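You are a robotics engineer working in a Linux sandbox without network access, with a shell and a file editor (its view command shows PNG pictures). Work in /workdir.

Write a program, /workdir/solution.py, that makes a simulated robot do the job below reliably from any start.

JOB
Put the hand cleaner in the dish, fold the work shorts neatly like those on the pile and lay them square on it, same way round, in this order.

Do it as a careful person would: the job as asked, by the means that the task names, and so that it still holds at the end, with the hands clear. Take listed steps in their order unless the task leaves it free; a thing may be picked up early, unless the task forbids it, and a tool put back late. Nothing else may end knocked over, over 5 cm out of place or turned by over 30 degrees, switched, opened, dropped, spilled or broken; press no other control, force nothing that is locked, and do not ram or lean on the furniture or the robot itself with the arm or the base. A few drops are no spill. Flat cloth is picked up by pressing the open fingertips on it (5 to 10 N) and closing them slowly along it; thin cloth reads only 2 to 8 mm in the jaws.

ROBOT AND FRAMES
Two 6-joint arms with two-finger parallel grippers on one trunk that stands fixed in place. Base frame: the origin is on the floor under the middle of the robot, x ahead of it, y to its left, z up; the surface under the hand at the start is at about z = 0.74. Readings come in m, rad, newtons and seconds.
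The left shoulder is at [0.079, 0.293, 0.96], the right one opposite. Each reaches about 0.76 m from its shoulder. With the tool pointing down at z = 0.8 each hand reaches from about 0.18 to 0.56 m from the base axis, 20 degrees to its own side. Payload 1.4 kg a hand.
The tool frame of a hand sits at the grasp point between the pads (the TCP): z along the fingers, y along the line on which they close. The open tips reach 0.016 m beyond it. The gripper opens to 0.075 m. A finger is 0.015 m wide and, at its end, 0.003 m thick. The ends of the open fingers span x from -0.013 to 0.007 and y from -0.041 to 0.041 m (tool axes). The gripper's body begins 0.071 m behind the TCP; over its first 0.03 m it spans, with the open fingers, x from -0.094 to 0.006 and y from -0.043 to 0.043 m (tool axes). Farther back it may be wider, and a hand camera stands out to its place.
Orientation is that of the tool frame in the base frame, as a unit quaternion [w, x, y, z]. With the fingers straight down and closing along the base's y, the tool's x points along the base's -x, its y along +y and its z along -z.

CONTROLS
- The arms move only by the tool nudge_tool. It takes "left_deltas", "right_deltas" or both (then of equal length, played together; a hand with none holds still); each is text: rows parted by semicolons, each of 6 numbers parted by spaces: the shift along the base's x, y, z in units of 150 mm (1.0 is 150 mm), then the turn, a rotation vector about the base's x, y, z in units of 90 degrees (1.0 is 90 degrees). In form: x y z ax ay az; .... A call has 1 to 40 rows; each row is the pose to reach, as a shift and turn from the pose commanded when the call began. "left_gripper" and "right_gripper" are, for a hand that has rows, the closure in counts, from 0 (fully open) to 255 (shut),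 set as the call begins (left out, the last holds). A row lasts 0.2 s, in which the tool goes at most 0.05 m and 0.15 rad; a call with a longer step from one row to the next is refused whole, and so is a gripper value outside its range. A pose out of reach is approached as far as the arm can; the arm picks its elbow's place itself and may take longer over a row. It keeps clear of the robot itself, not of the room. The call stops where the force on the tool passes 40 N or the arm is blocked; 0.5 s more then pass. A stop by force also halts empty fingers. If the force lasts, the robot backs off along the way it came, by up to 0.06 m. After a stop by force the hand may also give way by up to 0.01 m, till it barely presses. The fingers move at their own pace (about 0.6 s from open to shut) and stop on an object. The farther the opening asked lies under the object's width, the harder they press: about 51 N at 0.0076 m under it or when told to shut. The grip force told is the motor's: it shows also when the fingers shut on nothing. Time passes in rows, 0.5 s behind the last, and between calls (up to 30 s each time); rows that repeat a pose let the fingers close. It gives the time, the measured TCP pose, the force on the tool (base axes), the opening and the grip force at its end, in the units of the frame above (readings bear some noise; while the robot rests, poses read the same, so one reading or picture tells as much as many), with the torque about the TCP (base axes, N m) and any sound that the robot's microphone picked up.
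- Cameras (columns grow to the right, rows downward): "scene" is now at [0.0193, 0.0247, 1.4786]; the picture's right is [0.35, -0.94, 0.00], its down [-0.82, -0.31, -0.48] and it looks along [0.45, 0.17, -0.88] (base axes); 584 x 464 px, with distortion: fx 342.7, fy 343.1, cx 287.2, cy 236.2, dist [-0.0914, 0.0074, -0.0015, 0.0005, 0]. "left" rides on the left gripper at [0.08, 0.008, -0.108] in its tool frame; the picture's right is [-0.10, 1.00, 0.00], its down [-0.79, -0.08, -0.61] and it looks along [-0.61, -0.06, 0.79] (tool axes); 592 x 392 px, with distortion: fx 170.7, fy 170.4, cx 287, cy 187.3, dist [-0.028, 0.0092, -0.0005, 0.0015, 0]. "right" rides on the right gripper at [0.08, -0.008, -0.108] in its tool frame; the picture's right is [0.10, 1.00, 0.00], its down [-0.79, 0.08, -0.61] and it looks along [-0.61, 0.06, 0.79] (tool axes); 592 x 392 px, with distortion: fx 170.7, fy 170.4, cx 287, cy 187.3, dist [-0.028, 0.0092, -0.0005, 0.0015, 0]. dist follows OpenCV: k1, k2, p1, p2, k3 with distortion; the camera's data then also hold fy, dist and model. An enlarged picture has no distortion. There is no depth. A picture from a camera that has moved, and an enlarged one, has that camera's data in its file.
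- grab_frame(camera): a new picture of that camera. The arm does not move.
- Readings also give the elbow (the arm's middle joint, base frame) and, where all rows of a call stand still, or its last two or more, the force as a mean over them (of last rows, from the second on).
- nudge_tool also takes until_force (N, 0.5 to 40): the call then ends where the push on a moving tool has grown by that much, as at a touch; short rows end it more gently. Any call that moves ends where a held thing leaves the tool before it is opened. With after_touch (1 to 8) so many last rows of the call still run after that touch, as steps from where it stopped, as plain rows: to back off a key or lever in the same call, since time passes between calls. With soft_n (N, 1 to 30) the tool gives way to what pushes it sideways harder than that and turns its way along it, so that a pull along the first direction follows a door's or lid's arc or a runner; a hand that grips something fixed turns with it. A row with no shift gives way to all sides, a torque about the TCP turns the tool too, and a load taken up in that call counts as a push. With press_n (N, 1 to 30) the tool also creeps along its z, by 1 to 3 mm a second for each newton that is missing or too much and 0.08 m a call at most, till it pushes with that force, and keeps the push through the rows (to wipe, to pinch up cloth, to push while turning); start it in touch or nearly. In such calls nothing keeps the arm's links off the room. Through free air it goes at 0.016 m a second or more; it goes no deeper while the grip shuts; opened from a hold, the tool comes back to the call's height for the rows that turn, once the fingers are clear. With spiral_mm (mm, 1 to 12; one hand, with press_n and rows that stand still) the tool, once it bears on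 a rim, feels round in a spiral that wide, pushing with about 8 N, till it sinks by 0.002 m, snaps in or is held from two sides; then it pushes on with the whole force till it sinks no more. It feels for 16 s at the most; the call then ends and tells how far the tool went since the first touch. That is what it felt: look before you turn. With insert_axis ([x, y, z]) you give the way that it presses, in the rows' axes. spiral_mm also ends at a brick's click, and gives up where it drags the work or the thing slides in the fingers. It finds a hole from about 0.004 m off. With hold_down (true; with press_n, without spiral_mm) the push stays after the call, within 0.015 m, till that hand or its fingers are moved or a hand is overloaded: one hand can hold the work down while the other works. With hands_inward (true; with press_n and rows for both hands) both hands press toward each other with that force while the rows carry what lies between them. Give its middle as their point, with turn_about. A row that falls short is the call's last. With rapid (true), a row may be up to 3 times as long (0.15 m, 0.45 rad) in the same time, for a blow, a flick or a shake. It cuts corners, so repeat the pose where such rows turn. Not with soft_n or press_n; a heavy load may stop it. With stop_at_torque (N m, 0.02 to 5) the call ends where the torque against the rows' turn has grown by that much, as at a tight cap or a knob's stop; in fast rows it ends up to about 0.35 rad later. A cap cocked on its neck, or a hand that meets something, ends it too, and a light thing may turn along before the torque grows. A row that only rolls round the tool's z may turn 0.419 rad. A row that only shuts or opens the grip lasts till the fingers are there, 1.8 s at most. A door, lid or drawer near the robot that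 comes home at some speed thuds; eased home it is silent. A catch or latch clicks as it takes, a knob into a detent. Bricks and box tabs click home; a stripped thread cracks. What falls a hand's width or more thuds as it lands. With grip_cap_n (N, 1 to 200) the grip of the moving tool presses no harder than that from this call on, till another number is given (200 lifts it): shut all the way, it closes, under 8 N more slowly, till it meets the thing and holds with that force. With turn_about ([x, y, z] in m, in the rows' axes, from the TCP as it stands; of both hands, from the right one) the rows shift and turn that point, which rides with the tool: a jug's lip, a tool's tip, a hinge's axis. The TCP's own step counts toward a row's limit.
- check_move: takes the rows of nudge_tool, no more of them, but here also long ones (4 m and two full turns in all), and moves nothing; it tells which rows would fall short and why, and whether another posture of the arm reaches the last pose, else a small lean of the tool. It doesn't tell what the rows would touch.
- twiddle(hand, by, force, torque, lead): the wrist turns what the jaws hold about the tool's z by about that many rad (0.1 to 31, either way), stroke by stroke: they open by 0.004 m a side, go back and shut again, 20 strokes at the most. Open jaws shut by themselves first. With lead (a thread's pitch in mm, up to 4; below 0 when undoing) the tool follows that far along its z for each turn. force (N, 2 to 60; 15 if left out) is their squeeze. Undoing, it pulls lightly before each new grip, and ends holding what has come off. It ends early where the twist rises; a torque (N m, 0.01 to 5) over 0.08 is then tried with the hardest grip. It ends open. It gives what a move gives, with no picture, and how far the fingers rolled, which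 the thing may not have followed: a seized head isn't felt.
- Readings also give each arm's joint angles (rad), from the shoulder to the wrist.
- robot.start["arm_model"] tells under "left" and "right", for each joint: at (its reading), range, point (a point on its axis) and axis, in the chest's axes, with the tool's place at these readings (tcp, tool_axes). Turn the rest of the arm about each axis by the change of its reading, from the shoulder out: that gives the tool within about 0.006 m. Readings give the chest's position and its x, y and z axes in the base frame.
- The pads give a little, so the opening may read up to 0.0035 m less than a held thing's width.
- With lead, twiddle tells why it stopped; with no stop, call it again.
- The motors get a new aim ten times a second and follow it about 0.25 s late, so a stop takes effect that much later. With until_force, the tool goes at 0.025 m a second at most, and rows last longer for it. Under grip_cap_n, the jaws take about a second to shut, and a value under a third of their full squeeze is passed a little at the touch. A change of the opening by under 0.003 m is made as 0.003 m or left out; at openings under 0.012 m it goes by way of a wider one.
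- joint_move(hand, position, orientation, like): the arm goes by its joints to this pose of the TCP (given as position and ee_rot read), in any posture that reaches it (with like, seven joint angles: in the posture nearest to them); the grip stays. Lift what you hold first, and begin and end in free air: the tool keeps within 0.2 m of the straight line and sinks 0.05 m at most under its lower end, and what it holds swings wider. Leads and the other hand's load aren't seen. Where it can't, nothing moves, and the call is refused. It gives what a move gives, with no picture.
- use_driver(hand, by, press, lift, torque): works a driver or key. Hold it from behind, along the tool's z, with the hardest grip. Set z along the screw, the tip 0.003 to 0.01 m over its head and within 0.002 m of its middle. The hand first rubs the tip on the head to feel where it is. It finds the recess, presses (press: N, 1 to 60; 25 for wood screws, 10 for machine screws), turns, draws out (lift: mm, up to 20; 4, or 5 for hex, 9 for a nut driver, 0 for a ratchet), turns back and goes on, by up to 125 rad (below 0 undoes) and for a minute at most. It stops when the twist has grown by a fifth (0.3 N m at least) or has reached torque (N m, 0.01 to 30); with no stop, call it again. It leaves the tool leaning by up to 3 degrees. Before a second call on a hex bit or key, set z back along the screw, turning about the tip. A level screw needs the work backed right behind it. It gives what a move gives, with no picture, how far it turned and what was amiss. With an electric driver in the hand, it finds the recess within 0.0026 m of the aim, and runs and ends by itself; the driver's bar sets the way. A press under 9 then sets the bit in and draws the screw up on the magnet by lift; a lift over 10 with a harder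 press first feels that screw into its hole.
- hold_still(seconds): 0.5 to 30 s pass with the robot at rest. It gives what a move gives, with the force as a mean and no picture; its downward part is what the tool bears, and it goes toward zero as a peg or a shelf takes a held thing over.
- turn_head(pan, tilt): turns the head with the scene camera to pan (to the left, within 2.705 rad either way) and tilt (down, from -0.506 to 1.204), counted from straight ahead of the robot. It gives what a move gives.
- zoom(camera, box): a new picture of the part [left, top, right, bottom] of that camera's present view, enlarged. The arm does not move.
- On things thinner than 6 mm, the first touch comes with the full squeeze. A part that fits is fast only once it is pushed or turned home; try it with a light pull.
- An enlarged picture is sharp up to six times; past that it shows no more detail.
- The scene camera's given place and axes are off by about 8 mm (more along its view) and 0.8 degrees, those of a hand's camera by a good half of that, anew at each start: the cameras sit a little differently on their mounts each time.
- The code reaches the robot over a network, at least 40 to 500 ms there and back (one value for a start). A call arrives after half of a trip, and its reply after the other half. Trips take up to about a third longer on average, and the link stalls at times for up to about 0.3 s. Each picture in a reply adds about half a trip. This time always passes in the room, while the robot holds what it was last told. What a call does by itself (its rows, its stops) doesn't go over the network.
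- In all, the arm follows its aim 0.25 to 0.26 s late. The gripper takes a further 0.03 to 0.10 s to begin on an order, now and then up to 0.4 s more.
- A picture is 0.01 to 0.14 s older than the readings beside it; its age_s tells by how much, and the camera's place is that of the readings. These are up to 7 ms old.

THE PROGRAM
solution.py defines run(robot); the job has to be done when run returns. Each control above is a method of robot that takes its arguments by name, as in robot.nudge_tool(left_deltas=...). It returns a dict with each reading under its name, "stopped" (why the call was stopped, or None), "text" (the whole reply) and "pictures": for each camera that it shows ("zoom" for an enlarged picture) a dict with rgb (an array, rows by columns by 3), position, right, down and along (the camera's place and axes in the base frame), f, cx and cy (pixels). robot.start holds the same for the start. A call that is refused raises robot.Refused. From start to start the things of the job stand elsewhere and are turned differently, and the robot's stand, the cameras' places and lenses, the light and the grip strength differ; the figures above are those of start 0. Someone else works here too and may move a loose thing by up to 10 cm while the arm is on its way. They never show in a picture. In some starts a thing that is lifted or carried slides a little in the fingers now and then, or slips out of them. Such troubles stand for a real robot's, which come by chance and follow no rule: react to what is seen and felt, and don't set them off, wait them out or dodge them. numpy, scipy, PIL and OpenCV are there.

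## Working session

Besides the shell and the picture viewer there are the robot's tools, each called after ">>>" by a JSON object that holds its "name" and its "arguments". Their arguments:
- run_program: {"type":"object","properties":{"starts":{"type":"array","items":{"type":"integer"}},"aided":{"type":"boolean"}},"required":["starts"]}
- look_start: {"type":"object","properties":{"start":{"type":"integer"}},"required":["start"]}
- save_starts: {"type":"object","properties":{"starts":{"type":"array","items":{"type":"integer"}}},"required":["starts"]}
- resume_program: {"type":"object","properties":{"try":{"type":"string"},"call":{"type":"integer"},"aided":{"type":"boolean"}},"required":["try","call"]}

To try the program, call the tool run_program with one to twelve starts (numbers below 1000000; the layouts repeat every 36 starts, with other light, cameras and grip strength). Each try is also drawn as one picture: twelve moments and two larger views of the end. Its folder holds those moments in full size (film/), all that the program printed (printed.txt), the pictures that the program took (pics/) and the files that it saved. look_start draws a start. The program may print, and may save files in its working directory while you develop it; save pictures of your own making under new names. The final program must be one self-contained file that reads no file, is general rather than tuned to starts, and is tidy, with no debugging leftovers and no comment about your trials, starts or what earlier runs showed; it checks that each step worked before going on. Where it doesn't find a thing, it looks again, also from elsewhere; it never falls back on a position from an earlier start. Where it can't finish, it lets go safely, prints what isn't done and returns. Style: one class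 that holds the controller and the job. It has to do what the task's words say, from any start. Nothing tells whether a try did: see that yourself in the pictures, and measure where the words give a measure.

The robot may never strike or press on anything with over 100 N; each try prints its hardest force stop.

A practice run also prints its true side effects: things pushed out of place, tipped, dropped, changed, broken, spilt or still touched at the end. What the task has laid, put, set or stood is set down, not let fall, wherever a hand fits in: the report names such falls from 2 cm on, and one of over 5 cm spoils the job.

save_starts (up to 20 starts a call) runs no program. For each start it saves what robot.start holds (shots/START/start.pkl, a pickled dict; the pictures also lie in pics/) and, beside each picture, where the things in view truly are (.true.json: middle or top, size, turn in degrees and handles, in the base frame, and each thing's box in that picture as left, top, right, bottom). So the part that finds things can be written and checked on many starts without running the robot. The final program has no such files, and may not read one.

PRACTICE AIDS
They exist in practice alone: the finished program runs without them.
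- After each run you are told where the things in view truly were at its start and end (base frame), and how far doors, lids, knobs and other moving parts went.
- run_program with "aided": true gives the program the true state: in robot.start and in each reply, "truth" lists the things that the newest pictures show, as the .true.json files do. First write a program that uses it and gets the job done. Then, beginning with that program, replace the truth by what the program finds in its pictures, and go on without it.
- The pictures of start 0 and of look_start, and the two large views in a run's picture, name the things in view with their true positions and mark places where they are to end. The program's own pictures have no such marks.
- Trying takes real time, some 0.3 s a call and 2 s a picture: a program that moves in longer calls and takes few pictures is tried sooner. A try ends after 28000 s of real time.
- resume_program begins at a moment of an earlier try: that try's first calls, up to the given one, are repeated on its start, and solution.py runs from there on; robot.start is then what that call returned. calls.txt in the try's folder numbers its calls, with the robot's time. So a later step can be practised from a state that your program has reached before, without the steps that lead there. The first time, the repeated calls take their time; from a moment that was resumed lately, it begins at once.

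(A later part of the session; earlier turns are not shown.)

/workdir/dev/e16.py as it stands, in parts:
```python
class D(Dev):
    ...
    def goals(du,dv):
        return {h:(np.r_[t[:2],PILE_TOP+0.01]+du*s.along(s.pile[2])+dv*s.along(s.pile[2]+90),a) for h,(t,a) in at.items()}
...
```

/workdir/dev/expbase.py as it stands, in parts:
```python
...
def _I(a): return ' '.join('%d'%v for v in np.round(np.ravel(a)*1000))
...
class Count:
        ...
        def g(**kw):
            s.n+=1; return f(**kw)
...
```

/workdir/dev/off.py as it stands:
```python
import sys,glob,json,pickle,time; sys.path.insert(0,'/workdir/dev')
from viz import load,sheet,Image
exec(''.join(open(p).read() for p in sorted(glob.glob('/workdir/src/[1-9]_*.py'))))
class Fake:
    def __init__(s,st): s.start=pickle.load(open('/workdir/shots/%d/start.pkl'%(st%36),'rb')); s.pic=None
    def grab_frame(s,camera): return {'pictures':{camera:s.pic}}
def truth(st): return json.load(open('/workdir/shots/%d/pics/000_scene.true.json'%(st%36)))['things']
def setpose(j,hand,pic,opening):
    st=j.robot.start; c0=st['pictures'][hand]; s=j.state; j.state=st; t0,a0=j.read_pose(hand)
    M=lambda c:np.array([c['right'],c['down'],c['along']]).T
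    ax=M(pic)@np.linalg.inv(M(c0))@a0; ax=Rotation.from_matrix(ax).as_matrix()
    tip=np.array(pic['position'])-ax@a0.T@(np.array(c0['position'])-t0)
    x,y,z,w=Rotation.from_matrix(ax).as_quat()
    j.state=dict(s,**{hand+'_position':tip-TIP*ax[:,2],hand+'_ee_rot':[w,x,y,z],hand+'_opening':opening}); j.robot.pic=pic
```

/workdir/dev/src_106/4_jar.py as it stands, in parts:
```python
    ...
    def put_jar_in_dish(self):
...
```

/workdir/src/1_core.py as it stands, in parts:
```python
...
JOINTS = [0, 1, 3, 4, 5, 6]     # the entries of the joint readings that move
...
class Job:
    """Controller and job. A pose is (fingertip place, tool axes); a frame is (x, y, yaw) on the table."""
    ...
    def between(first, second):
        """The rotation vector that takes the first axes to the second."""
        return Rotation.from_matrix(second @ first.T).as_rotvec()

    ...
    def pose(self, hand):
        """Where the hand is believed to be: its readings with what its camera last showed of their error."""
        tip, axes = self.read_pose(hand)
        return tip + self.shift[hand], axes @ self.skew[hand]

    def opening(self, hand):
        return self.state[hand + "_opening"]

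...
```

```bash
cd /workdir; cat src/*.py | sed -n 720,1020p; cat dev/f1.py; cat dev/build.sh; cat dev/res.py
```

```text
    def halve_shorts(self):
        """Lay the left half of the shorts on the right one."""
        for opening, least in ((0.05, TWO_PLIES), (0.056, ONE_PLY), (0.06, ONE_PLY), (0.06, ONE_PLY)):
            width = self.half_width(FLIP_AT)
            end = opening - 0.002 - width
            landing = self.gauge({"left": self.hem_pose(0.1, end, CLOTH_TOP + 0.01)})
            self.shift["right"] = self.shift["left"]
            self.across = self.gauge(self.fold_grips())
            self.park(["right"])
            edge = self.sides(self.shorts, self.shorts_mask, [FLIP_AT])[0, 0]
            middle = (edge if abs(edge - width) > 0.004 else width) + BESIDE - opening / 2
            grip = {"left": (self.spot(self.shorts, FLIP_AT, middle, CLOTH_TOP), self.attitude(self.shorts[2]))}
            self.approach(grip)
            if not self.cloth_has_moved():
                self.locate("left")
                self.pinch(grip, opening, 12)
                if self.holds(grip, least):
                    bunched = np.interp(self.opening("left"), [0.005, 0.009], [0, 0.012])
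                    self.turn_over(middle, end - bunched, landing)
                    self.park()
                    if self.find_halved_shorts():
                        return True
                else:
                    self.move(self.above(grip, 0.012), 0.1)
                    self.stay(grip, 2, opening)
                    self.rise(grip, 0.06)
            if not self.survey():
                break
        return False

    def fold_grips(self):
        """The poses in which the hands pinch the halved shorts where they are to be folded across."""
        left, right = max(self.crease, -0.005) - 0.04, max(0, 1.4 * self.crease - 0.006) - 0.258
        left, right = (self.spot(self.shorts, FOLD_AT + u, v, CLOTH_TOP + 0.006)
                       for u, v in ((FOLD_SKEW, left), (-FOLD_SKEW, right)))
        stretch = np.interp(self.bearing("right", right)[1], [0.53, 0.59], [0, -28])
        return {"left": (left, self.attitude(self.shorts[2] - 90, 8, -1.5)),
                "right": (right, self.attitude(self.shorts[2] - 90, stretch, -1.5))}

    def take_fold(self):
        """Pinch all plies of the halved shorts with both hands."""
        self.recall(self.across)
        for _ in range(4):
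            goals = self.fold_grips()
            self.approach(goals)
            if not self.cloth_has_moved():
                break
            self.park()
            if not self.find_halved_shorts():
                return False
        for force in (15, 17, 19):
            self.pinch(goals, WIDE, force, even=True)
            self.rise(goals, 0.03, 0.1)
            goals = {hand: (tip + 0.006 * self.along(self.shorts[2] + 90) * (hand == "right"), axes)
                     for hand, (tip, axes) in goals.items() if not self.holds([hand], FOUR_PLIES)}
            if not goals:
                return True
            self.move(self.above(goals, 0.016), 0.1)
        return False

    def span(self, frame, z, lean, pitches):
        """Poses in which the hands hold the fold along a frame's v axis: taut, but not pulling against each other."""
        way = self.pose("left")[0] - self.pose("right")[0]
        whole, present = self.grips["left"][1] - self.grips["right"][1] + 0.004, np.linalg.norm(way)
        pull = min(-way @ self.state["left_ft_force"], way @ self.state["right_ft_force"]) / present
        apart = np.clip(present + np.clip(0.001 * (5 - pull), -0.01, 0.004), whole - 0.04, whole)
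        goals = {}
        for hand, v, pitch in zip(HANDS, (0, apart), pitches):
            height = self.pose(hand)[0][2]      # a hand that rests just over its height is not forced down
            place = self.spot(frame, 0, self.grips["left"][1] - v, height if 0 < height - z < 0.02 else z)
            goals[hand] = place, self.attitude(frame[2] - 90, pitch, lean)
        return goals

    def drape(self, target, pitch):
        """Lift the shorts till both ends hang from the fold, and lay them out on the pile from its far side."""
        start = self.shifted(self.shorts, np.mean([grip[0] for grip in self.grips.values()]))
        over = self.shifted(target, 0.18)
        way = [(start, 0.88, 10, 0), (start, 1.05, 45, 0), ((start + over) / 2, 1.05, 52, 0.5), (over, 1.05, 60, 1)]
        way += [(self.shifted(target, u), z, lean, 1) for u, z, lean in (
            (0.3, 1.05, 70), (0.3, 1.05, 70), (0.295, 1.0, 70), (0.265, 0.955, 65), (0.2, 0.915, 50), (0.14, 0.87, 35),
            (0.095, 0.825, 15))]
        for frame, z, lean, share in way:
            pitches = 8 + share * (pitch - 8), share * np.interp(z, [0.8, 0.95], [10, 0])
            self.move(self.span(frame, z, lean, pitches), 0.15 if z > 1.04 else 0.1)
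            if not self.holds(HANDS):
                return False
        return True

    def drag(self, frame, pitch):
        """Draw the fold to a frame just over the pile, the hands leant towards the robot as far as its body allows."""
        lean = self.lean_at(min(self.spot(frame, 0, self.grips[hand][1], 0)[0] for hand in HANDS))
        for _ in range(4):
            while lean > -20 and self.meets_body(self.span(frame, PILE_TOP + 0.025, lean, (pitch, 10))):
                lean -= 4
            goals = self.span(frame, PILE_TOP + 0.025, lean, (pitch, 10))
            if max(self.miss(hand, goal) for hand, goal in goals.items()) < 0.005:
                break
            if not self.move(goals, 0.06):
                lean = max(lean - 4, -22)

    @staticmethod
    def lean_at(x):
        """How far a hand low over the pile can lean towards the robot."""
        return np.interp(x, [0.18, 0.205, 0.24, 0.29], [-18, -3, 15, 35])

    def square_up(self, target, pitch):
        """Draw the shorts towards the robot, and straight, till the waistband lies on the pile's far edge."""
        frame = self.shifted(target, 0.058)
        self.drag(frame, pitch)
        for step in range(4):
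            corner = self.find_waistband()
            near = self.local(self.pile, self.spot(frame, 0, self.crease - FOLD_ROLL, 0))
            lag = max(self.local(frame, self.pose("left")[0])[0], 0)
            pull = near[0] + lag - 0.04 if corner is None else corner[0] - FOLDED_LENGTH + 0.002
            if min(pull, near[0] + lag - 0.008) < 0.005:
                break
            pull = max(min(pull - lag, 0.025, near[0] - 0.008), 0)
            turn = aside = 0
            if step == 0 and pull > 0.012 and corner is not None and abs(corner[1] - near[1]) < 0.04:
                turn = np.clip(-0.5 * (corner[1] - near[1]) / 0.25, -pull / 0.3, pull / 0.3)
                aside = np.clip(-(corner[1] + near[1]) / 2 - 0.125 * turn, -0.8 * pull, 0.8 * pull)
            frame = self.shifted(frame, -pull - 0.1 * turn, aside, np.degrees(turn))
            self.drag(frame, pitch)

    def smooth_fold(self, pitch):
        """Let go, tip the crests that the fingers leave over towards the robot, press them down and withdraw."""
        way, starts, ends = self.along(self.pile[2]), {}, {}
        for hand, tilt in zip(HANDS, (pitch, 10)):
            place = np.r_[self.pose(hand)[0][:2], PILE_TOP + 0.012] - 0.016 * way
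            axes = self.attitude(self.pile[2] - 90, tilt, self.lean_at(place[0]) - 5)
            starts[hand], ends[hand] = (place + 0.035 * way + 0.03 * UP, axes), (place, axes)
        self.rise(HANDS, -0.008, 0.06)
        if self.let_go(HANDS):
            self.move(self.above(starts, 0.02), 0.15, 0.004)
            self.settle(starts, 0.004)
            self.move(ends, 0.05)
            self.stay(HANDS, 4, press_n=8, insert_axis=[0, 0, -1])
            self.move({hand: (self.pose(hand)[0] + [0.008, 0, 0.07], self.pose(hand)[1]) for hand in HANDS}, 0.1)
        self.move({"left": (np.array([0.38, 0.1, 0.95]), self.attitude(-50, 20)),
                   "right": (self.pose("right")[0] + [0.08, 0.03, 0.08], self.attitude(-45, 10))})

    def lies_on_pile(self):
        """Whether the scene camera shows next to no cloth beyond the pile's edges."""
        view = self.look()
        cloth = np.all([self.top_view(view, self.blue(view), z) > 0.5 for z in (CLOTH_TOP, PILE_TOP + 0.025)], 0)
        off = np.abs(self.local(self.pile, GRID[cloth]) - [FOLDED_LENGTH / 2, -FOLDED_WIDTH / 2])
        return np.any(off > [FOLDED_LENGTH / 2 + 0.025, FOLDED_WIDTH / 2 + 0.025], 1).sum() < 20

    def stack_shorts(self):
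        """Fold the halved shorts across and lay them on the pile."""
        if not self.take_fold():
            return False
        target = self.shifted(self.pile, 0, FOLD_ROLL - self.crease - 0.006)
        reach = self.bearing("left", self.spot(target, 0.05, self.grips["left"][1], 0))[1]
        pitch = np.interp(reach, [0.46, 0.6], [15, 36])
        if not self.drape(target, pitch):
            return False
        self.square_up(target, pitch)
        self.smooth_fold(pitch)
        self.park()
        return self.lies_on_pile()

    # ------------------------------------------------------------ hand cleaner

    def find_jar_and_dish(self):
        """Note the hand cleaner's foot and the dish's floor in the last scene picture. True if both show."""
        self.jar = self.find_jar(self.scene, PILE_TOP, 1e-4)
        if self.jar is not None and not self.over_pile(self.jar, -0.005):
            self.jar = self.find_jar(self.scene, DISH_FLOOR, 1e-4)
        beyond = np.r_[self.spot(self.pile, 0.38, -0.03, DISH_FLOOR), 0, 0, 0]
        self.dish = self.find_dish(self.scene, beyond, [0.27, 0.27, 0.001, 0.005, 0.005, np.pi / 4])
        return self.jar is not None and self.dish is not None

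    def take_jar(self, foot, pitch):
        """Grip the hand cleaner from above and behind, led by the hand's camera, and lift it off."""
        gap = 0.06
        self.move({"right": (np.array([0.38, -0.31, 1.02]), self.attitude(0, 30))}, opening=WIDE)
        for _ in range(8):
            bearing, distance = self.bearing("right", foot)
            axes = self.attitude(bearing - np.interp(distance, [0.24, 0.38], [55, 0]), pitch)
            goal = {"right": (foot + (JAR_GRIP + 0.8 * gap) * UP + (TIP - 0.003 - gap) * axes[:, 2], axes)}
            self.move(goal, 0.2 if gap > 0.05 else 0.08)
            self.settle(goal, 0.003 + 0.1 * gap)
            expected, foot = foot, self.find_jar(self.peer("right"), foot[2], 0.03)
            if foot is None:
                return False
            if np.linalg.norm(foot - expected) > 0.014 + 0.4 * gap:
                gap = 0.06
                self.rise(["right"], 0.04)
            elif gap:
                gap = 0.035 if gap > 0.05 else 0
            else:
                self.stay(["right"], 3, 0.0)
                self.rise(["right"], 0.025, 0.08)
                return self.holds_jar()
        return False

    def holds_jar(self):
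        return 0.04 < self.opening("right") < 0.062

    def carry_jar(self, goal, axes, held, speed):
        """Take the hand cleaner's foot to a place in short legs, which keep the arm's sag small."""
        tip, start = self.pose("right")
        for pose in self.subdivide({"right": [(tip, start), (goal - axes @ held, axes)]}, 0.13, 1)["right"]:
            self.move({"right": pose}, speed)
            if not self.holds_jar():
                return False
        self.settle({"right": pose}, 0.004)
        return self.holds_jar()

    def jar_in_hand(self, view):
        """The held hand cleaner's foot from the fingertips, in tool axes."""
        tip, axes = self.pose("right")
        foot = self.find_jar(view, tip[2] - 0.025, 0.05)
        return axes.T @ (-0.025 * UP if foot is None else foot - tip)

    def stand_jar(self, dish, yaw, pitch):
        """Carry the hand cleaner low to the dish, aim anew by the hand's camera and set it on the dish's floor."""
        held = self.jar_in_hand(self.peer("right"))
        for _ in range(4):
            bearing, distance = self.bearing("right", dish)
            axes = self.attitude(bearing, pitch)
            short = np.interp(distance, [0.68, 0.71], [0, 0.006]) * self.along(bearing)
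            if not self.carry_jar(dish - short + 0.055 * UP, axes, held, 0.12):
                return False
            view, tip = self.peer("right"), self.pose("right")[0]
            held = self.jar_in_hand(view)
            seen = self.find_dish(view, np.r_[dish, 0, 0, yaw], [0.11, 0.11, 0.02, 0.06, 0.06, 0.2])
            if seen is None:
                return False
            expected, dish = dish, tip + self.turn(-seen[3:] * [1, 1, 0]) @ (seen[:3] - tip)
            if np.linalg.norm(dish - expected) > 0.035:
                continue
            if not self.carry_jar(dish - short + 0.028 * UP, axes, held, 0.06):
                return False
            for _ in range(2):
                self.move({"right": (dish - short - 0.005 * UP - axes @ held, axes)}, 0.04)
                tip, reached = self.pose("right")
                height = (tip + reached @ held - dish)[2]
                if height < 0.001:
                    break
            if height < 0.011:
                return True
            self.rise(["right"], 0.03)
        return False

    def put_jar_in_dish(self):
        for _ in range(6):
            if not self.survey(self.find_jar_and_dish):
                return False
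            if np.linalg.norm(self.jar - self.dish[:3]) < 0.022:
                return True
            pitch = np.interp(self.bearing("right", self.dish)[1], [0.52, 0.6, 0.66, 0.71], [25, 35, 48, 58])
            if self.take_jar(self.jar, min(pitch, 50)):
                tip, axes = self.pose("right")
                if not self.stand_jar(self.dish[:3], self.dish[5], pitch) and self.holds_jar():
                    self.move({"right": (tip + 0.01 * UP, axes)}, 0.1)
                    self.move({"right": (tip - 0.027 * UP, axes)}, 0.04)
            self.stay(["right"], 3, 0.07)
            tip, axes = self.pose("right")
            self.move({"right": (tip + 0.05 * UP - 0.05 * axes[:, 2], axes)}, 0.1)
        return False

    # --------------------------------------------------------------------- job

    def give_up(self):
        """Lower what the hands still hold to what lies under it, let go and take the hands clear."""
        hands = [hand for hand in HANDS if self.state[hand + "_grip_force"] > 10 and self.holds([hand])]
        goals = {hand: self.pose(hand) for hand in hands}
        for tip, _ in goals.values():
            tip[2] = min(tip[2], 0.025 + (PILE_TOP if self.over_pile(tip, 0.02) else TABLE))
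        if hands:
            self.move(goals, 0.08)
            self.let_go(hands)
        self.park()

    def run(self):
        steps = [(self.put_jar_in_dish, "putting the hand cleaner in the dish"),
                 (self.halve_shorts, "folding the shorts lengthwise"),
                 (self.stack_shorts, "folding the shorts across and laying them on the pile")]
        while steps:
            try:
                if not steps[0][0]():
                    break
            except self.robot.Refused as refusal:
                print("Refused:", refusal)
                break
            steps.pop(0)
        if steps:
            print("Not done: " + "; ".join(name for _, name in steps))
            self.give_up()
        else:
            print("Done.")


def run(robot):
    Job(robot).run()
def run(robot):
    Dev(Count(robot)).run()
#!/bin/bash
cd /workdir; cat src/[1-8]_*.py dev/expbase.py dev/$1.py > solution.py; python -m py_compile solution.py && echo built
# top views of the last zoom of each try in the true pile frame: res.py prefix [index]
import sys,glob,os,pickle,re; sys.path.insert(0,'/workdir/dev')
from off import *
from viz import proj
from k5 import frames
def topview(d,path,z=0.785,res=0.001):
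    st=int(re.search(r'start(\d+)',d).group(1)); j=Job(Fake(st)); S,P=frames(j,st)
    c=load(path[:-4]); pk=sorted(glob.glob(d+'/*.pkl'))
    if pk:
        e=pickle.load(open(pk[0],'rb'))['head_error']; c=j.moved(c,j.turn(e[:3]),e[3:],c['position'])
    U,V=np.meshgrid(np.arange(0.36,-0.06,-res),np.arange(0.06,-0.38,-res),indexing='ij')
    uv=proj(c,j.spot(P,U[...,None],V[...,None],z)).astype(np.float32)
    im=cv2.remap(c['rgb'],uv[...,0],uv[...,1],cv2.INTER_LINEAR); im=(255*(im/255.)**0.65).astype(np.uint8)
    q=lambda u,v:(int((0.06-v)/res),int((0.36-u)/res))
    cv2.rectangle(im,q(0,0),q(0.278,-0.317),(255,255,0),1)
    cv2.putText(im,d.split('/')[-1],(4,14),0,0.5,(255,0,0),1)
    return im
if __name__=='__main__':
    ds=[d for p in sys.argv[1].split(',') for d in sorted(glob.glob('/workdir/runs/%s*'%p),key=os.path.getmtime)]; sel=sys.argv[2] if len(sys.argv)>2 else '-1:'
    ims=[topview(d,p) for d in ds for p in eval('sorted(glob.glob(d+"/pics/*zoom.png"))[%s]'%sel)]
    sheet(ims,'/workdir/pics/a.png',min(len(ims),int(sys.argv[3]) if len(sys.argv)>3 else 4),float(sys.argv[4]) if len(sys.argv)>4 else 1.0)
```

View /workdir/pics/a.png

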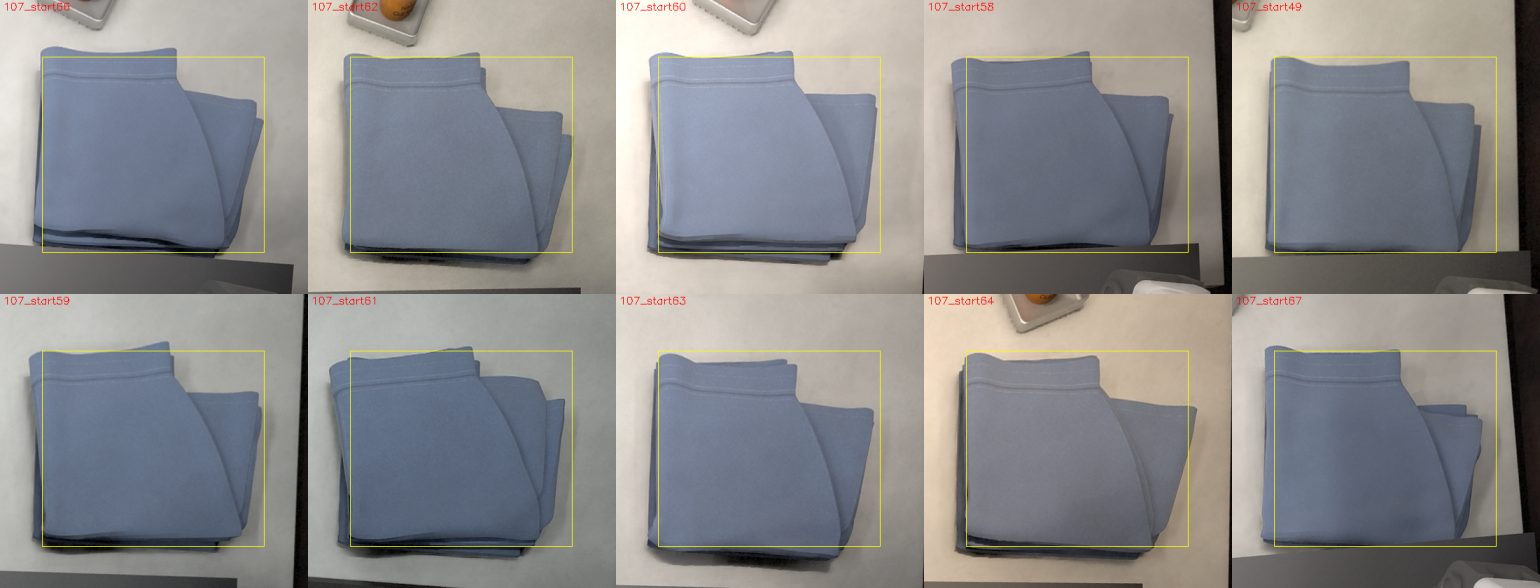

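View /workdir/pics/b.png

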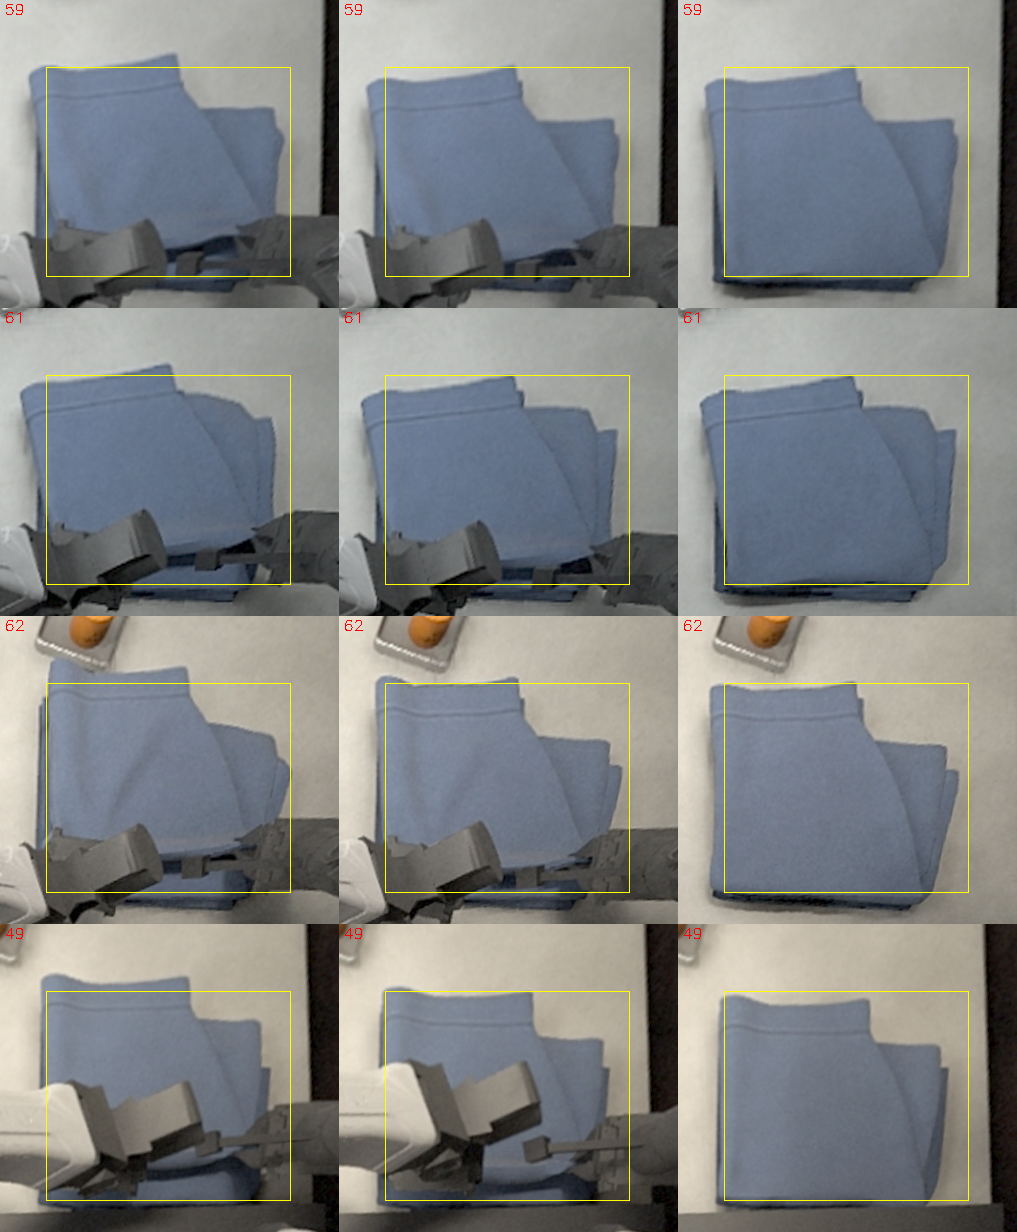

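```bash
cd /workdir; for s in 58 59 61 62 49 66; do echo == $s; cat runs/107_start$s*/printed.txt | cut -c1-220; done; cat dev/expbase.py
```

```text
== 58
layout 22 jar True; [jar 28] pinch 7.1; rim 203 rim 189
 HALF hem 9 -3 waist 1 5 top 0.766; crease 2; [half 58] pinch 8.0 9.9; drawn 24 -41 -54; [held 71] [draped 82] band 292 17 at 58 -33 59 -260; band 270 -1 at 37 -32 32 -256; [square 92] !94 rR; !95 rB; RESULT hems 186 -30
Done.
== 59
layout 23 jar True; [jar 30] pinch 3.4; rim 204 rim 193
 HALF hem 6 -10 waist 0 -3 top 0.765; crease 6; [half 63] pinch 7.0 7.9; drawn 29 -31 -38; [held 77] [draped 88] band 287 16 at 58 -36 56 -243; band 271 -83 at 45 -32 36 -240; [square 100] RESULT hems 183 -309 / 204 -303
Done.
== 61
 !34 rB; !36 stopped in row 5 (right hand): the held thing left the tool; the commanded pose is now the measured one;layout 25 jar True; [jar 72] pinch 7.4; rim 201 rim 189
 HALF hem 11 -9 waist -1 -1 top 0.765; crease 6; [half 105] pinch 9.0 5.1; drawn 26 -32 -48; [held 116] [draped 127] band 285 14 at 58 -33 58 -260; band 271 -91 at 45 -30 35 -258; [square 137] RESULT hems 204 -309 / 239 
Done.
== 62
layout 26 jar True; [jar 28] pinch 3.7; rim 196 rim 190
 HALF hem 17 -13 waist 2 7 top 0.768; crease 5; [half 60] pinch 6.7 8.4; drawn 28 -35 -42; [held 71] [draped 82] band 303 -5 at 58 -36 56 -234; band 280 11 at 38 -28 34 -228; band 273 13 at 30 -28 26 -228; [square 96] RE
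Done.
== 49
layout 13 jar True; [jar 27] pinch 7.8; rim None rim None
 HALF hem 12 -11 waist 0 -1 top 0.765; crease 3; [half 59] pinch 7.0 7.8; drawn 29 -41 -61; [held 69] [draped 80] band 292 4 at 60 -34 59 -262; band 276 1 at 42 -30 37 -256; band 270 1 at 35 -30 30 -255; [square 94] RESU
Done.
== 66
layout 30 jar True; [jar 26] pinch 3.7; rim 210 rim 190
 HALF hem 6 -4 waist 2 8 top 0.766; crease 2; [half 54] pinch 8.4 7.3; drawn 28 -45 -54; [held 64] [draped 75] band 286 8 at 58 -37 59 -253; band 274 6 at 48 -34 40 -251; [square 87] RESULT hems 183 -318 / 206 -307 waist
Done.


import pickle as _pk, json as _js, os as _os
def _I(a): return ' '.join('%d'%v for v in np.round(np.ravel(a)*1000))
class Dev(Job):
    def __init__(s, robot, load=None):
        if load:
            s.__dict__.update(_pk.load(open(load,'rb'))); s.robot=robot; s.state=robot.start
        else:
            Job.__init__(s, robot); s.truths()
    def truths(s):
        T=s.robot.start.get('truth',[]); c=[t for t in T if 'own_corners' in t]
        def far(i):
            U=_js.load(open('/workdir/shots/%d/pics/000_scene.true.json'%i))['things']; D={t['name']:t for t in U if 'centre' in t and not t['name'].startswith('folded')}
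            p=_pk.load(open('/workdir/shots/%d/start.pkl'%i,'rb'))
            return sum(np.abs(np.array(t['centre'])-D[t['name']]['centre']).sum() for t in T if t['name'] in D and 'centre' in t)+0.1*np.abs(np.array(p['left_position'])-s.robot.start['left_position']).sum()+0.1*np.abs(np.array(p['right_position'])-s.robot.start['right_position']).sum()
        s.layout=min(range(36),key=far); U=_js.load(open('/workdir/shots/%d/pics/000_scene.true.json'%s.layout))['things']
        C=np.array([t for t in U if 'own_corners' in t][0]['own_corners'])[:,:2]; h=(C[0]+C[1])/2; w=(C[2]+C[3])/2; s.tf=np.r_[h,np.degrees(np.arctan2(*(w-h)[::-1]))]
        pl=max([t for t in U if t['name'].startswith('folded')],key=lambda t:t['centre'][2]); f=np.r_[pl['centre'][:2],pl['yaw']+90]; s.pf=np.r_[s.spot(f,-0.139,0.158,0)[:2],f[2]]
    def save(s,name):
        open(name+'.stamp','w').write(_js.dumps(list(s.state['left_joint angles'])+list(s.state['right_joint angles'])+list(s.state['left_ft_force'])+[s.state['time_s']/100]))
        _pk.dump({k:v for k,v in s.__dict__.items() if k not in ('robot','state')},open(name+'.pkl','wb'))
        print(' [%s %d]'%(name,s.robot.n),end='')
    def send(s,*a,**k):
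        Job.send(s,*a,**k)
        for l in s.state['text'].split('\n'):
            if not l.startswith(('time_s','left_','right_','chest','head pan','left joints','right joints','hardest press','stops so far')): print(' !%d'%s.robot.n,l[:1]+('B' if 'body' in l else 'R') if 'out of reach' in l else l[:120],end=';')
    def note(s,tag,hands=HANDS):
        print(' %s '%tag+' | '.join('%s z%d op%.1f'%(_I(s.local(s.pile if tag[0]=='u' else s.shorts,s.pose(h)[0])),s.pose(h)[0][2]*1000,s.opening(h)*1000) for h in hands),end=';')
    def locate(s,hand):
        ok=Job.locate(s,hand)
        if not ok: print(' loc',hand,'FAILED',end=';')
        return ok
    def cloth_has_moved(s):
        before = ndimage.binary_dilation(s.blue(s.scene), iterations=4); r=Job.cloth_has_moved(s)
        n=(s.blue(s.scene)&~before).sum(); n>200 and print(' new%d'%n,end=';'); return r
    def stay(s,hands,rows,opening=None,**k):
        w=lambda:' | '.join('%d,%.1f'%(s.local(s.shorts,s.pose(h)[0])[0]*1000,np.degrees(np.arcsin(s.pose(h)[1][2,1]))) for h in hands)
        two='press_n' in k and k['press_n']>10 and len(hands)==2
        Job.stay(s,hands,rows,opening,**k)

    def pinch(s,goals,*a,**k):
        Job.pinch(s,goals,*a,**k); print(' pinch',' '.join('%.1f'%(s.opening(h)*1000) for h in goals),end=';')
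    def find_waist_rims(s):
        r=Job.find_waist_rims(s); print(' rim',r and _I(r[0]-r[1]),end=''); return r
    def find_waistband(s):
        r=Job.find_waistband(s); print(' band',r if r is None else _I(r),'at',_I(s.local(s.pile,np.array([s.pose(h)[0] for h in HANDS]))),end=';'); return r
    def put_jar_in_dish(s):
        r=Job.put_jar_in_dish(s); print('layout',s.layout,'jar',r,end=';'); s.save('jar'); return r
    def halve_shorts(s):
        r=Job.halve_shorts(s); s.halved(); print(' crease',_I(s.crease),end=';'); s.save('half'); return r
    def take_fold(s):
        r=Job.take_fold(s); s.nspan=0
        if r:
            P,t=s.corners(s.zoom())
            if P is not None: print(' drawn',_I((s.local(s.lower,P)-s.before)[[1,2,4],0]),end=';')
        s.save('held'); return r
    def span(s,*a):
        s.nspan=getattr(s,'nspan',99)+1
        if s.nspan==-5:
            P,t=s.corners(s.robot.zoom(camera='scene',box=[200,100,583,400]))
            if P is not None:
                T=np.array([s.pose(h)[0] for h in HANDS]); e=T[0]-T[1]; d=np.linalg.norm(e); e/=d; Q=P-T[1]; al=Q@e
                print('\n HANG drop',_I(np.linalg.norm(Q-al[:,None]*e,axis=1)),'along',_I(al),'apart %d'%(d*1000),end=';')
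        return Job.span(s,*a)
    def smooth_fold(s,*a):
        Job.smooth_fold(s,*a)
    def square_up(s,*a):
        s.save('draped'); Job.square_up(s,*a); s.save('square')
    def stack_shorts(s):
        r=Job.stack_shorts(s); s.result(); return r
    def side(s):
        g=(s.spot(s.pile,0.075,0.07,0.80),s.attitude(s.pile[2]-90,38)); s.move({'left':[(np.array([0.38,0.3,1.0]),s.attitude(0,25)),(g[0]+[0.03,0.05,0.1],g[1]),g]},opening=WIDE)
        v=s.peer('left'); p=s.project(v,s.spot(s.pile,0.03,-0.1,0.79)); s.robot.zoom(camera='left',box=[int(p[0]-75),int(p[1]-45),int(p[0]+75),int(p[1]+45)]); s.rise(['left'],0.1)
    def corners(s,r):
        c=[t for t in r.get('truth',[]) if 'own_corners' in t]
        return (np.array(c[0]['own_corners']+[c[0]['neck']]),c[0]) if c else (None,None)
    def halved(s):
        """truth of the top half in the lower half's frame, and that frame against the one seen"""
        P,t=s.corners(s.zoom())
        if P is None: return
        way=P[2,:2]-P[1,:2]; yaw=np.degrees(np.arctan2(way[1],way[0])-np.arctan2(0.120,0.485)); f=np.r_[s.spot(np.r_[P[1,:2],yaw],0,0.317,0)[:2],yaw]
        s.lower=f; L=s.before=s.local(f,P); print('\n HALF hem',_I(L[0]-L[1]),'waist',_I(L[3]-L[2]),'top',t['top_z'],end=';')
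    def zoom(s,frame=None,u=0.24,v=-0.15,r=0.34):
        c=s.spot(s.shorts if frame is None else frame,u,v,0.75); p=s.project(s.scene,c+r*np.array([[0.8,1,0],[0.8,-1,0],[-0.8,1,0],[-0.8,-1,0]]))
        lo,hi=np.maximum(p.min(0),0),np.minimum(p.max(0),[583,463])
        return s.robot.zoom(camera='scene',box=[int(lo[0]),int(lo[1]),int(hi[0]),int(hi[1])])
    def result(s):
        P,t=s.corners(s.zoom(s.pile,0.15,-0.16,0.28))
        if P is not None:
            L=s.local(s.pf,P); print(' RESULT hems',_I(L[0]),'/',_I(L[1]),'waists',_I(L[3]),'/',_I(L[2]),'neck',_I(L[4]),'top',t['top_z'],'m',_I((0.485-L[2,0]+L[1,0])/2),'dif',_I(L[2,1]-L[1,1]))
    def snap(s,u): pass
    def variant(s,tag):
        for k in range(999):
            try: _os.makedirs('/workdir/dev/count/%s/%d'%(tag,k)); return k
            except FileExistsError: pass
class Count:
    def __init__(s,r,n=0): s.r=r; s.start=r.start; s.Refused=r.Refused; s.n=n
    def __getattr__(s,k):
        f=getattr(s.r,k)
        def g(**kw):
            s.n+=1; return f(**kw)
        return g
np.set_printoptions(precision=3,suppress=True)

def resumed(robot,cls):
    import glob
    r=robot.start; me=np.array(list(r['left_joint angles'])+list(r['right_joint angles'])+list(r['left_ft_force'])+[r['time_s']/100]); w=np.r_[np.ones(14),0.002,0.002,0.002,1]
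    p=min(glob.glob('/workdir/runs/*/*.stamp'),key=lambda p:np.abs(w*(np.array(_js.load(open(p)))-me)).sum())
    print('from',p[14:-6],end=';'); return cls(Count(robot),load=p[:-6]+'.pkl')
```

```bash
cd /workdir; cat dev/e27.py; ls runs/107_start61*; cat runs/107_start61*/calls.txt | cut -c1-150 | sed -n 20,60p
```

```text
VARIANTS=[dict(b=0.006),dict(b=0.011),dict(b=0.016)]
TAG='e27a'
class E(Dev):
    def save(s,n): pass
    def pinch(s,goals,*a,**k):
        s.robot.zoom(camera='left',box=[200,100,380,240]); Dev.pinch(s,goals,*a,**k); print(' off',_I(s.grips['left']-s.local(s.shorts,goals['left'][0])),'now',_I(s.local(s.shorts,s.pose('left')[0])-s.local(s.shorts,goals['left'][0])),end=';')
    def stay(s,hands,rows,opening=None,**k):
        Dev.stay(s,hands,rows,opening,**k)
        if 'press_n' in k: s.robot.zoom(camera='left',box=[200,100,380,240])
    def go(s):
        global BESIDE
        s.V=VARIANTS[s.variant(TAG+str(s.layout))%len(VARIANTS)]; print(s.V,end=''); BESIDE=s.V['b']
        s.halve_shorts(); print()
def run(robot):
    resumed(robot,E).go()
calls.txt
draped.pkl
draped.stamp
film
film.png
half.pkl
half.stamp
held.pkl
held.stamp
jar.pkl
jar.stamp
pics
printed.txt
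solution.py
square.pkl
square.stamp
20 25.9 s turn_head
21 26.0 s grab_frame
22 28.8 s nudge_tool
23 30.5 s nudge_tool
24 30.6 s grab_frame
25 31.9 s nudge_tool
26 32.1 s grab_frame
27 33.6 s nudge_tool
28 34.4 s nudge_tool
29 35.3 s nudge_tool
30 36.1 s nudge_tool
31 37.0 s nudge_tool
32 37.1 s grab_frame
33 38.7 s nudge_tool
34 39.7 s nudge_tool
35 39.8 s grab_frame
36 42.2 s nudge_tool
37 43.9 s nudge_tool
38 45.5 s nudge_tool
39 48.4 s nudge_tool
40 49.5 s turn_head
41 49.7 s grab_frame
42 52.4 s nudge_tool
43 54.2 s nudge_tool
44 54.3 s grab_frame
45 55.7 s nudge_tool
46 55.8 s grab_frame
47 57.4 s nudge_tool
48 58.2 s nudge_tool
49 59.0 s nudge_tool
50 60.1 s nudge_tool
51 60.9 s nudge_tool
52 61.0 s grab_frame
53 62.6 s nudge_tool
54 63.6 s nudge_tool
55 63.8 s grab_frame
56 65.5 s nudge_tool
57 67.2 s nudge_tool
58 68.8 s nudge_tool
59 69.7 s nudge_tool
60 70.5 s nudge_tool
```

View /workdir/runs/107_start61/film.png

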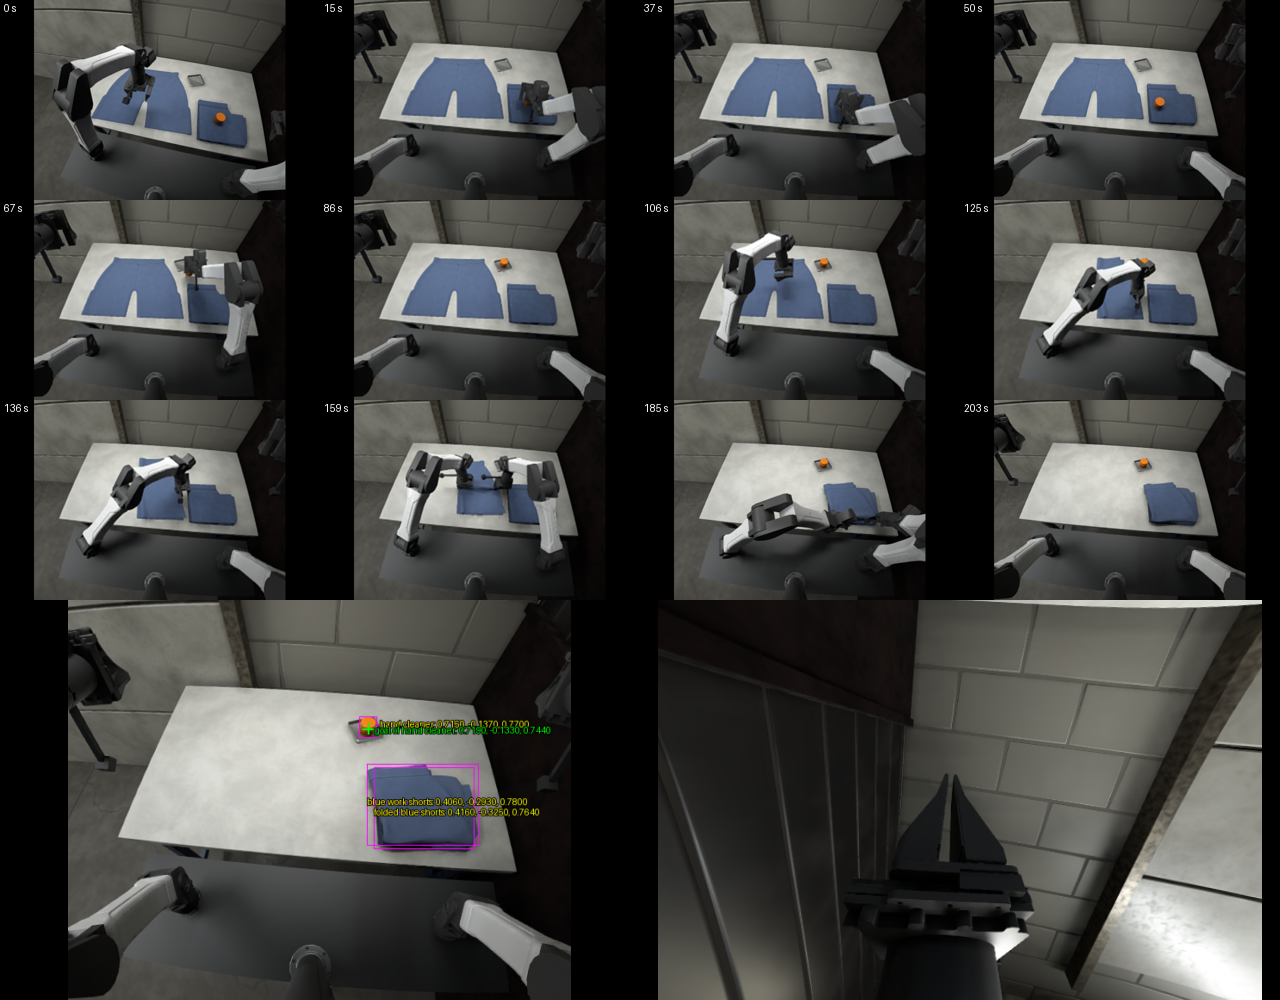

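```bash
cd /workdir; ls runs/107_start61/pics | head -40; ls runs/107_start61/film; cat dev/show.py | head -30; sed -n 1,22p runs/107_start61/calls.txt
```

```text
000_left.json
000_left.png
000_right.json
000_right.png
000_scene.json
000_scene.png
003_scene.json
003_scene.png
006_right.json
006_right.png
009_right.json
009_right.png
016_right.json
016_right.png
024_scene.json
024_scene.png
027_right.json
027_right.png
030_right.json
030_right.png
037_right.json
037_right.png
040_right.json
040_right.png
048_scene.json
048_scene.png
051_right.json
051_right.png
054_right.json
054_right.png
061_right.json
061_right.png
064_right.json
064_right.png
073_right.json
073_right.png
085_scene.json
085_scene.png
088_left.json
088_left.png
00_0s.png
01_15s.png
02_37s.png
03_50s.png
04_67s.png
05_86s.png
06_106s.png
07_125s.png
08_136s.png
09_159s.png
10_185s.png
11_203s.png
class D0(Dev):
    verbose=HANDS
    def show(s,tag):
        for h in s.verbose:
            t,a=s.pose(h); e=Rotation.from_matrix(a@np.diag([-1.,1,-1])).as_euler('ZXY',degrees=True)
            print(tag,h[0],_I(s.local(s.shorts,t)),'z%d'%(t[2]*1000),'h%.0f l%.0f p%.0f'%(e[0],e[1],-e[2]),'F',np.round(s.state[h+'_ft_force']).astype(int),'el %.2f'%s.state[h+'_joint angles'][3],'op%.1f'%(s.opening(h)*1000),end=' | ')
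        print()
    def send(s,rows,*a,**k):
        Dev.send(s,rows,*a,**k); s.show('P' if 'press_n' in k else ' ')
1 3.2 s nudge_tool
2 4.5 s turn_head
3 4.6 s grab_frame
4 7.4 s nudge_tool
5 8.9 s nudge_tool
6 9.0 s grab_frame
7 10.4 s nudge_tool
8 10.5 s grab_frame
9 12.1 s nudge_tool
10 12.9 s nudge_tool
11 13.7 s nudge_tool
12 14.6 s nudge_tool
13 15.4 s nudge_tool
14 15.6 s grab_frame
15 17.5 s nudge_tool
16 18.6 s nudge_tool
17 20.2 s nudge_tool
18 21.8 s nudge_tool
19 24.8 s nudge_tool
20 25.9 s turn_head
21 26.0 s grab_frame
22 28.8 s nudge_tool
```

```bash
cd /workdir/dev; python - <<'E'
import sys,glob,cv2,numpy as np
sys.path.insert(0,'/workdir/dev')
ims=[]
for n in ['003_scene','006_right','009_right','016_right','024_scene','027_right','030_right','037_right','040_right','048_scene','051_right','054_right']:
    im=cv2.imread('/workdir/runs/107_start61/pics/%s.png'%n)
    im=im[100:400,200:584] if 'scene' in n else im[40:340,100:484]
    im=(255*(im/255.)**0.7).astype(np.uint8); cv2.putText(im,n,(4,16),0,0.6,(0,0,255),2); ims.append(im)
cv2.imwrite('/workdir/pics/a.png',np.vstack([np.hstack(ims[i:i+4]) for i in (0,4,8)]))
E
```

```text
(no output)
```

View /workdir/pics/a.png

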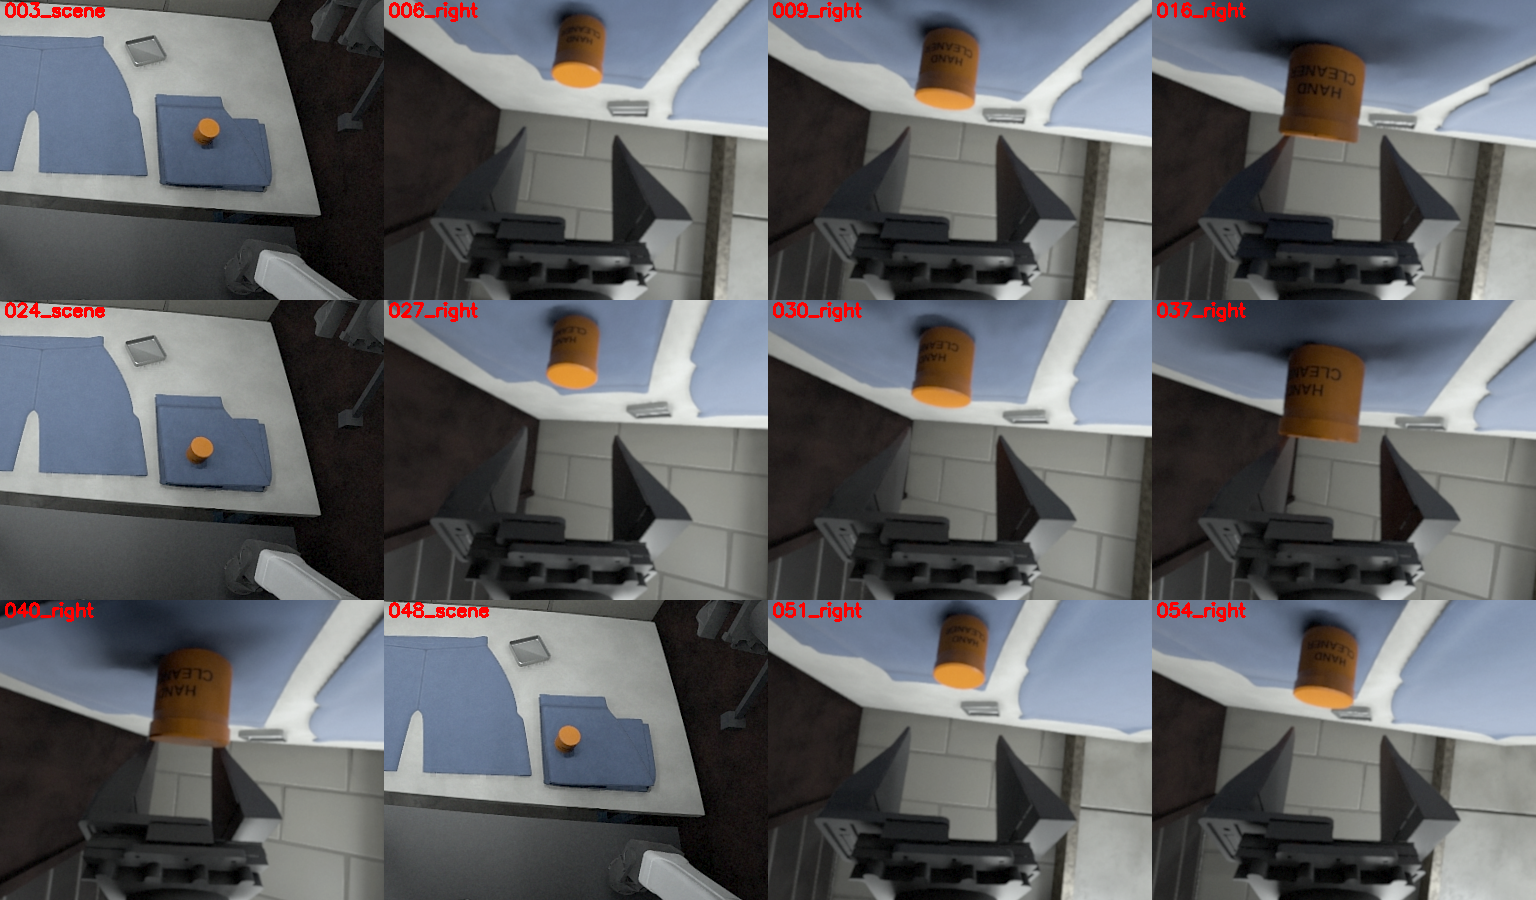

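```bash
cd /workdir; cat > dev/e29.py <<'E'

class E(Dev):
    def save(s,n): pass
    def move(s,goals,*a,**k):
        r=Job.move(s,goals,*a,**k)
        if getattr(s,'v',0) and 'right' in goals and not isinstance(goals['right'],list):
            t,ax=s.pose('right'); g=goals['right']
            print('  goal',_I(g[0]),'miss',_I(t-g[0]),'rot',np.round(np.degrees(s.between(g[1],ax)),1),'F',np.round(s.state['right_ft_force']),'M',np.round(s.state['right_moment'],1),'q',np.round(np.array(s.state['right_joint angles'])[JOINTS],2))
        return r
    def find_jar(s,view,z,sl):
        f=Job.find_jar(s,view,z,sl); print(' jar',None if f is None else _I(f),'mount',s.mount['right'] is not None and _I(s.mount['right'])); return f
    def take_jar(s,foot,pitch):
        s.v=1; print('take',_I(foot),pitch); r=Job.take_jar(s,foot,pitch); s.v=0; print('->',r,s.opening('right')); raise SystemExit
def run(robot):
    print([(t['name'],t.get('centre')) for t in robot.start['truth'] if 'clean' in t['name']])
    try: E(Count(robot)).put_jar_in_dish()
    except SystemExit: pass
E
dev/build.sh e29
```

```text
built
```

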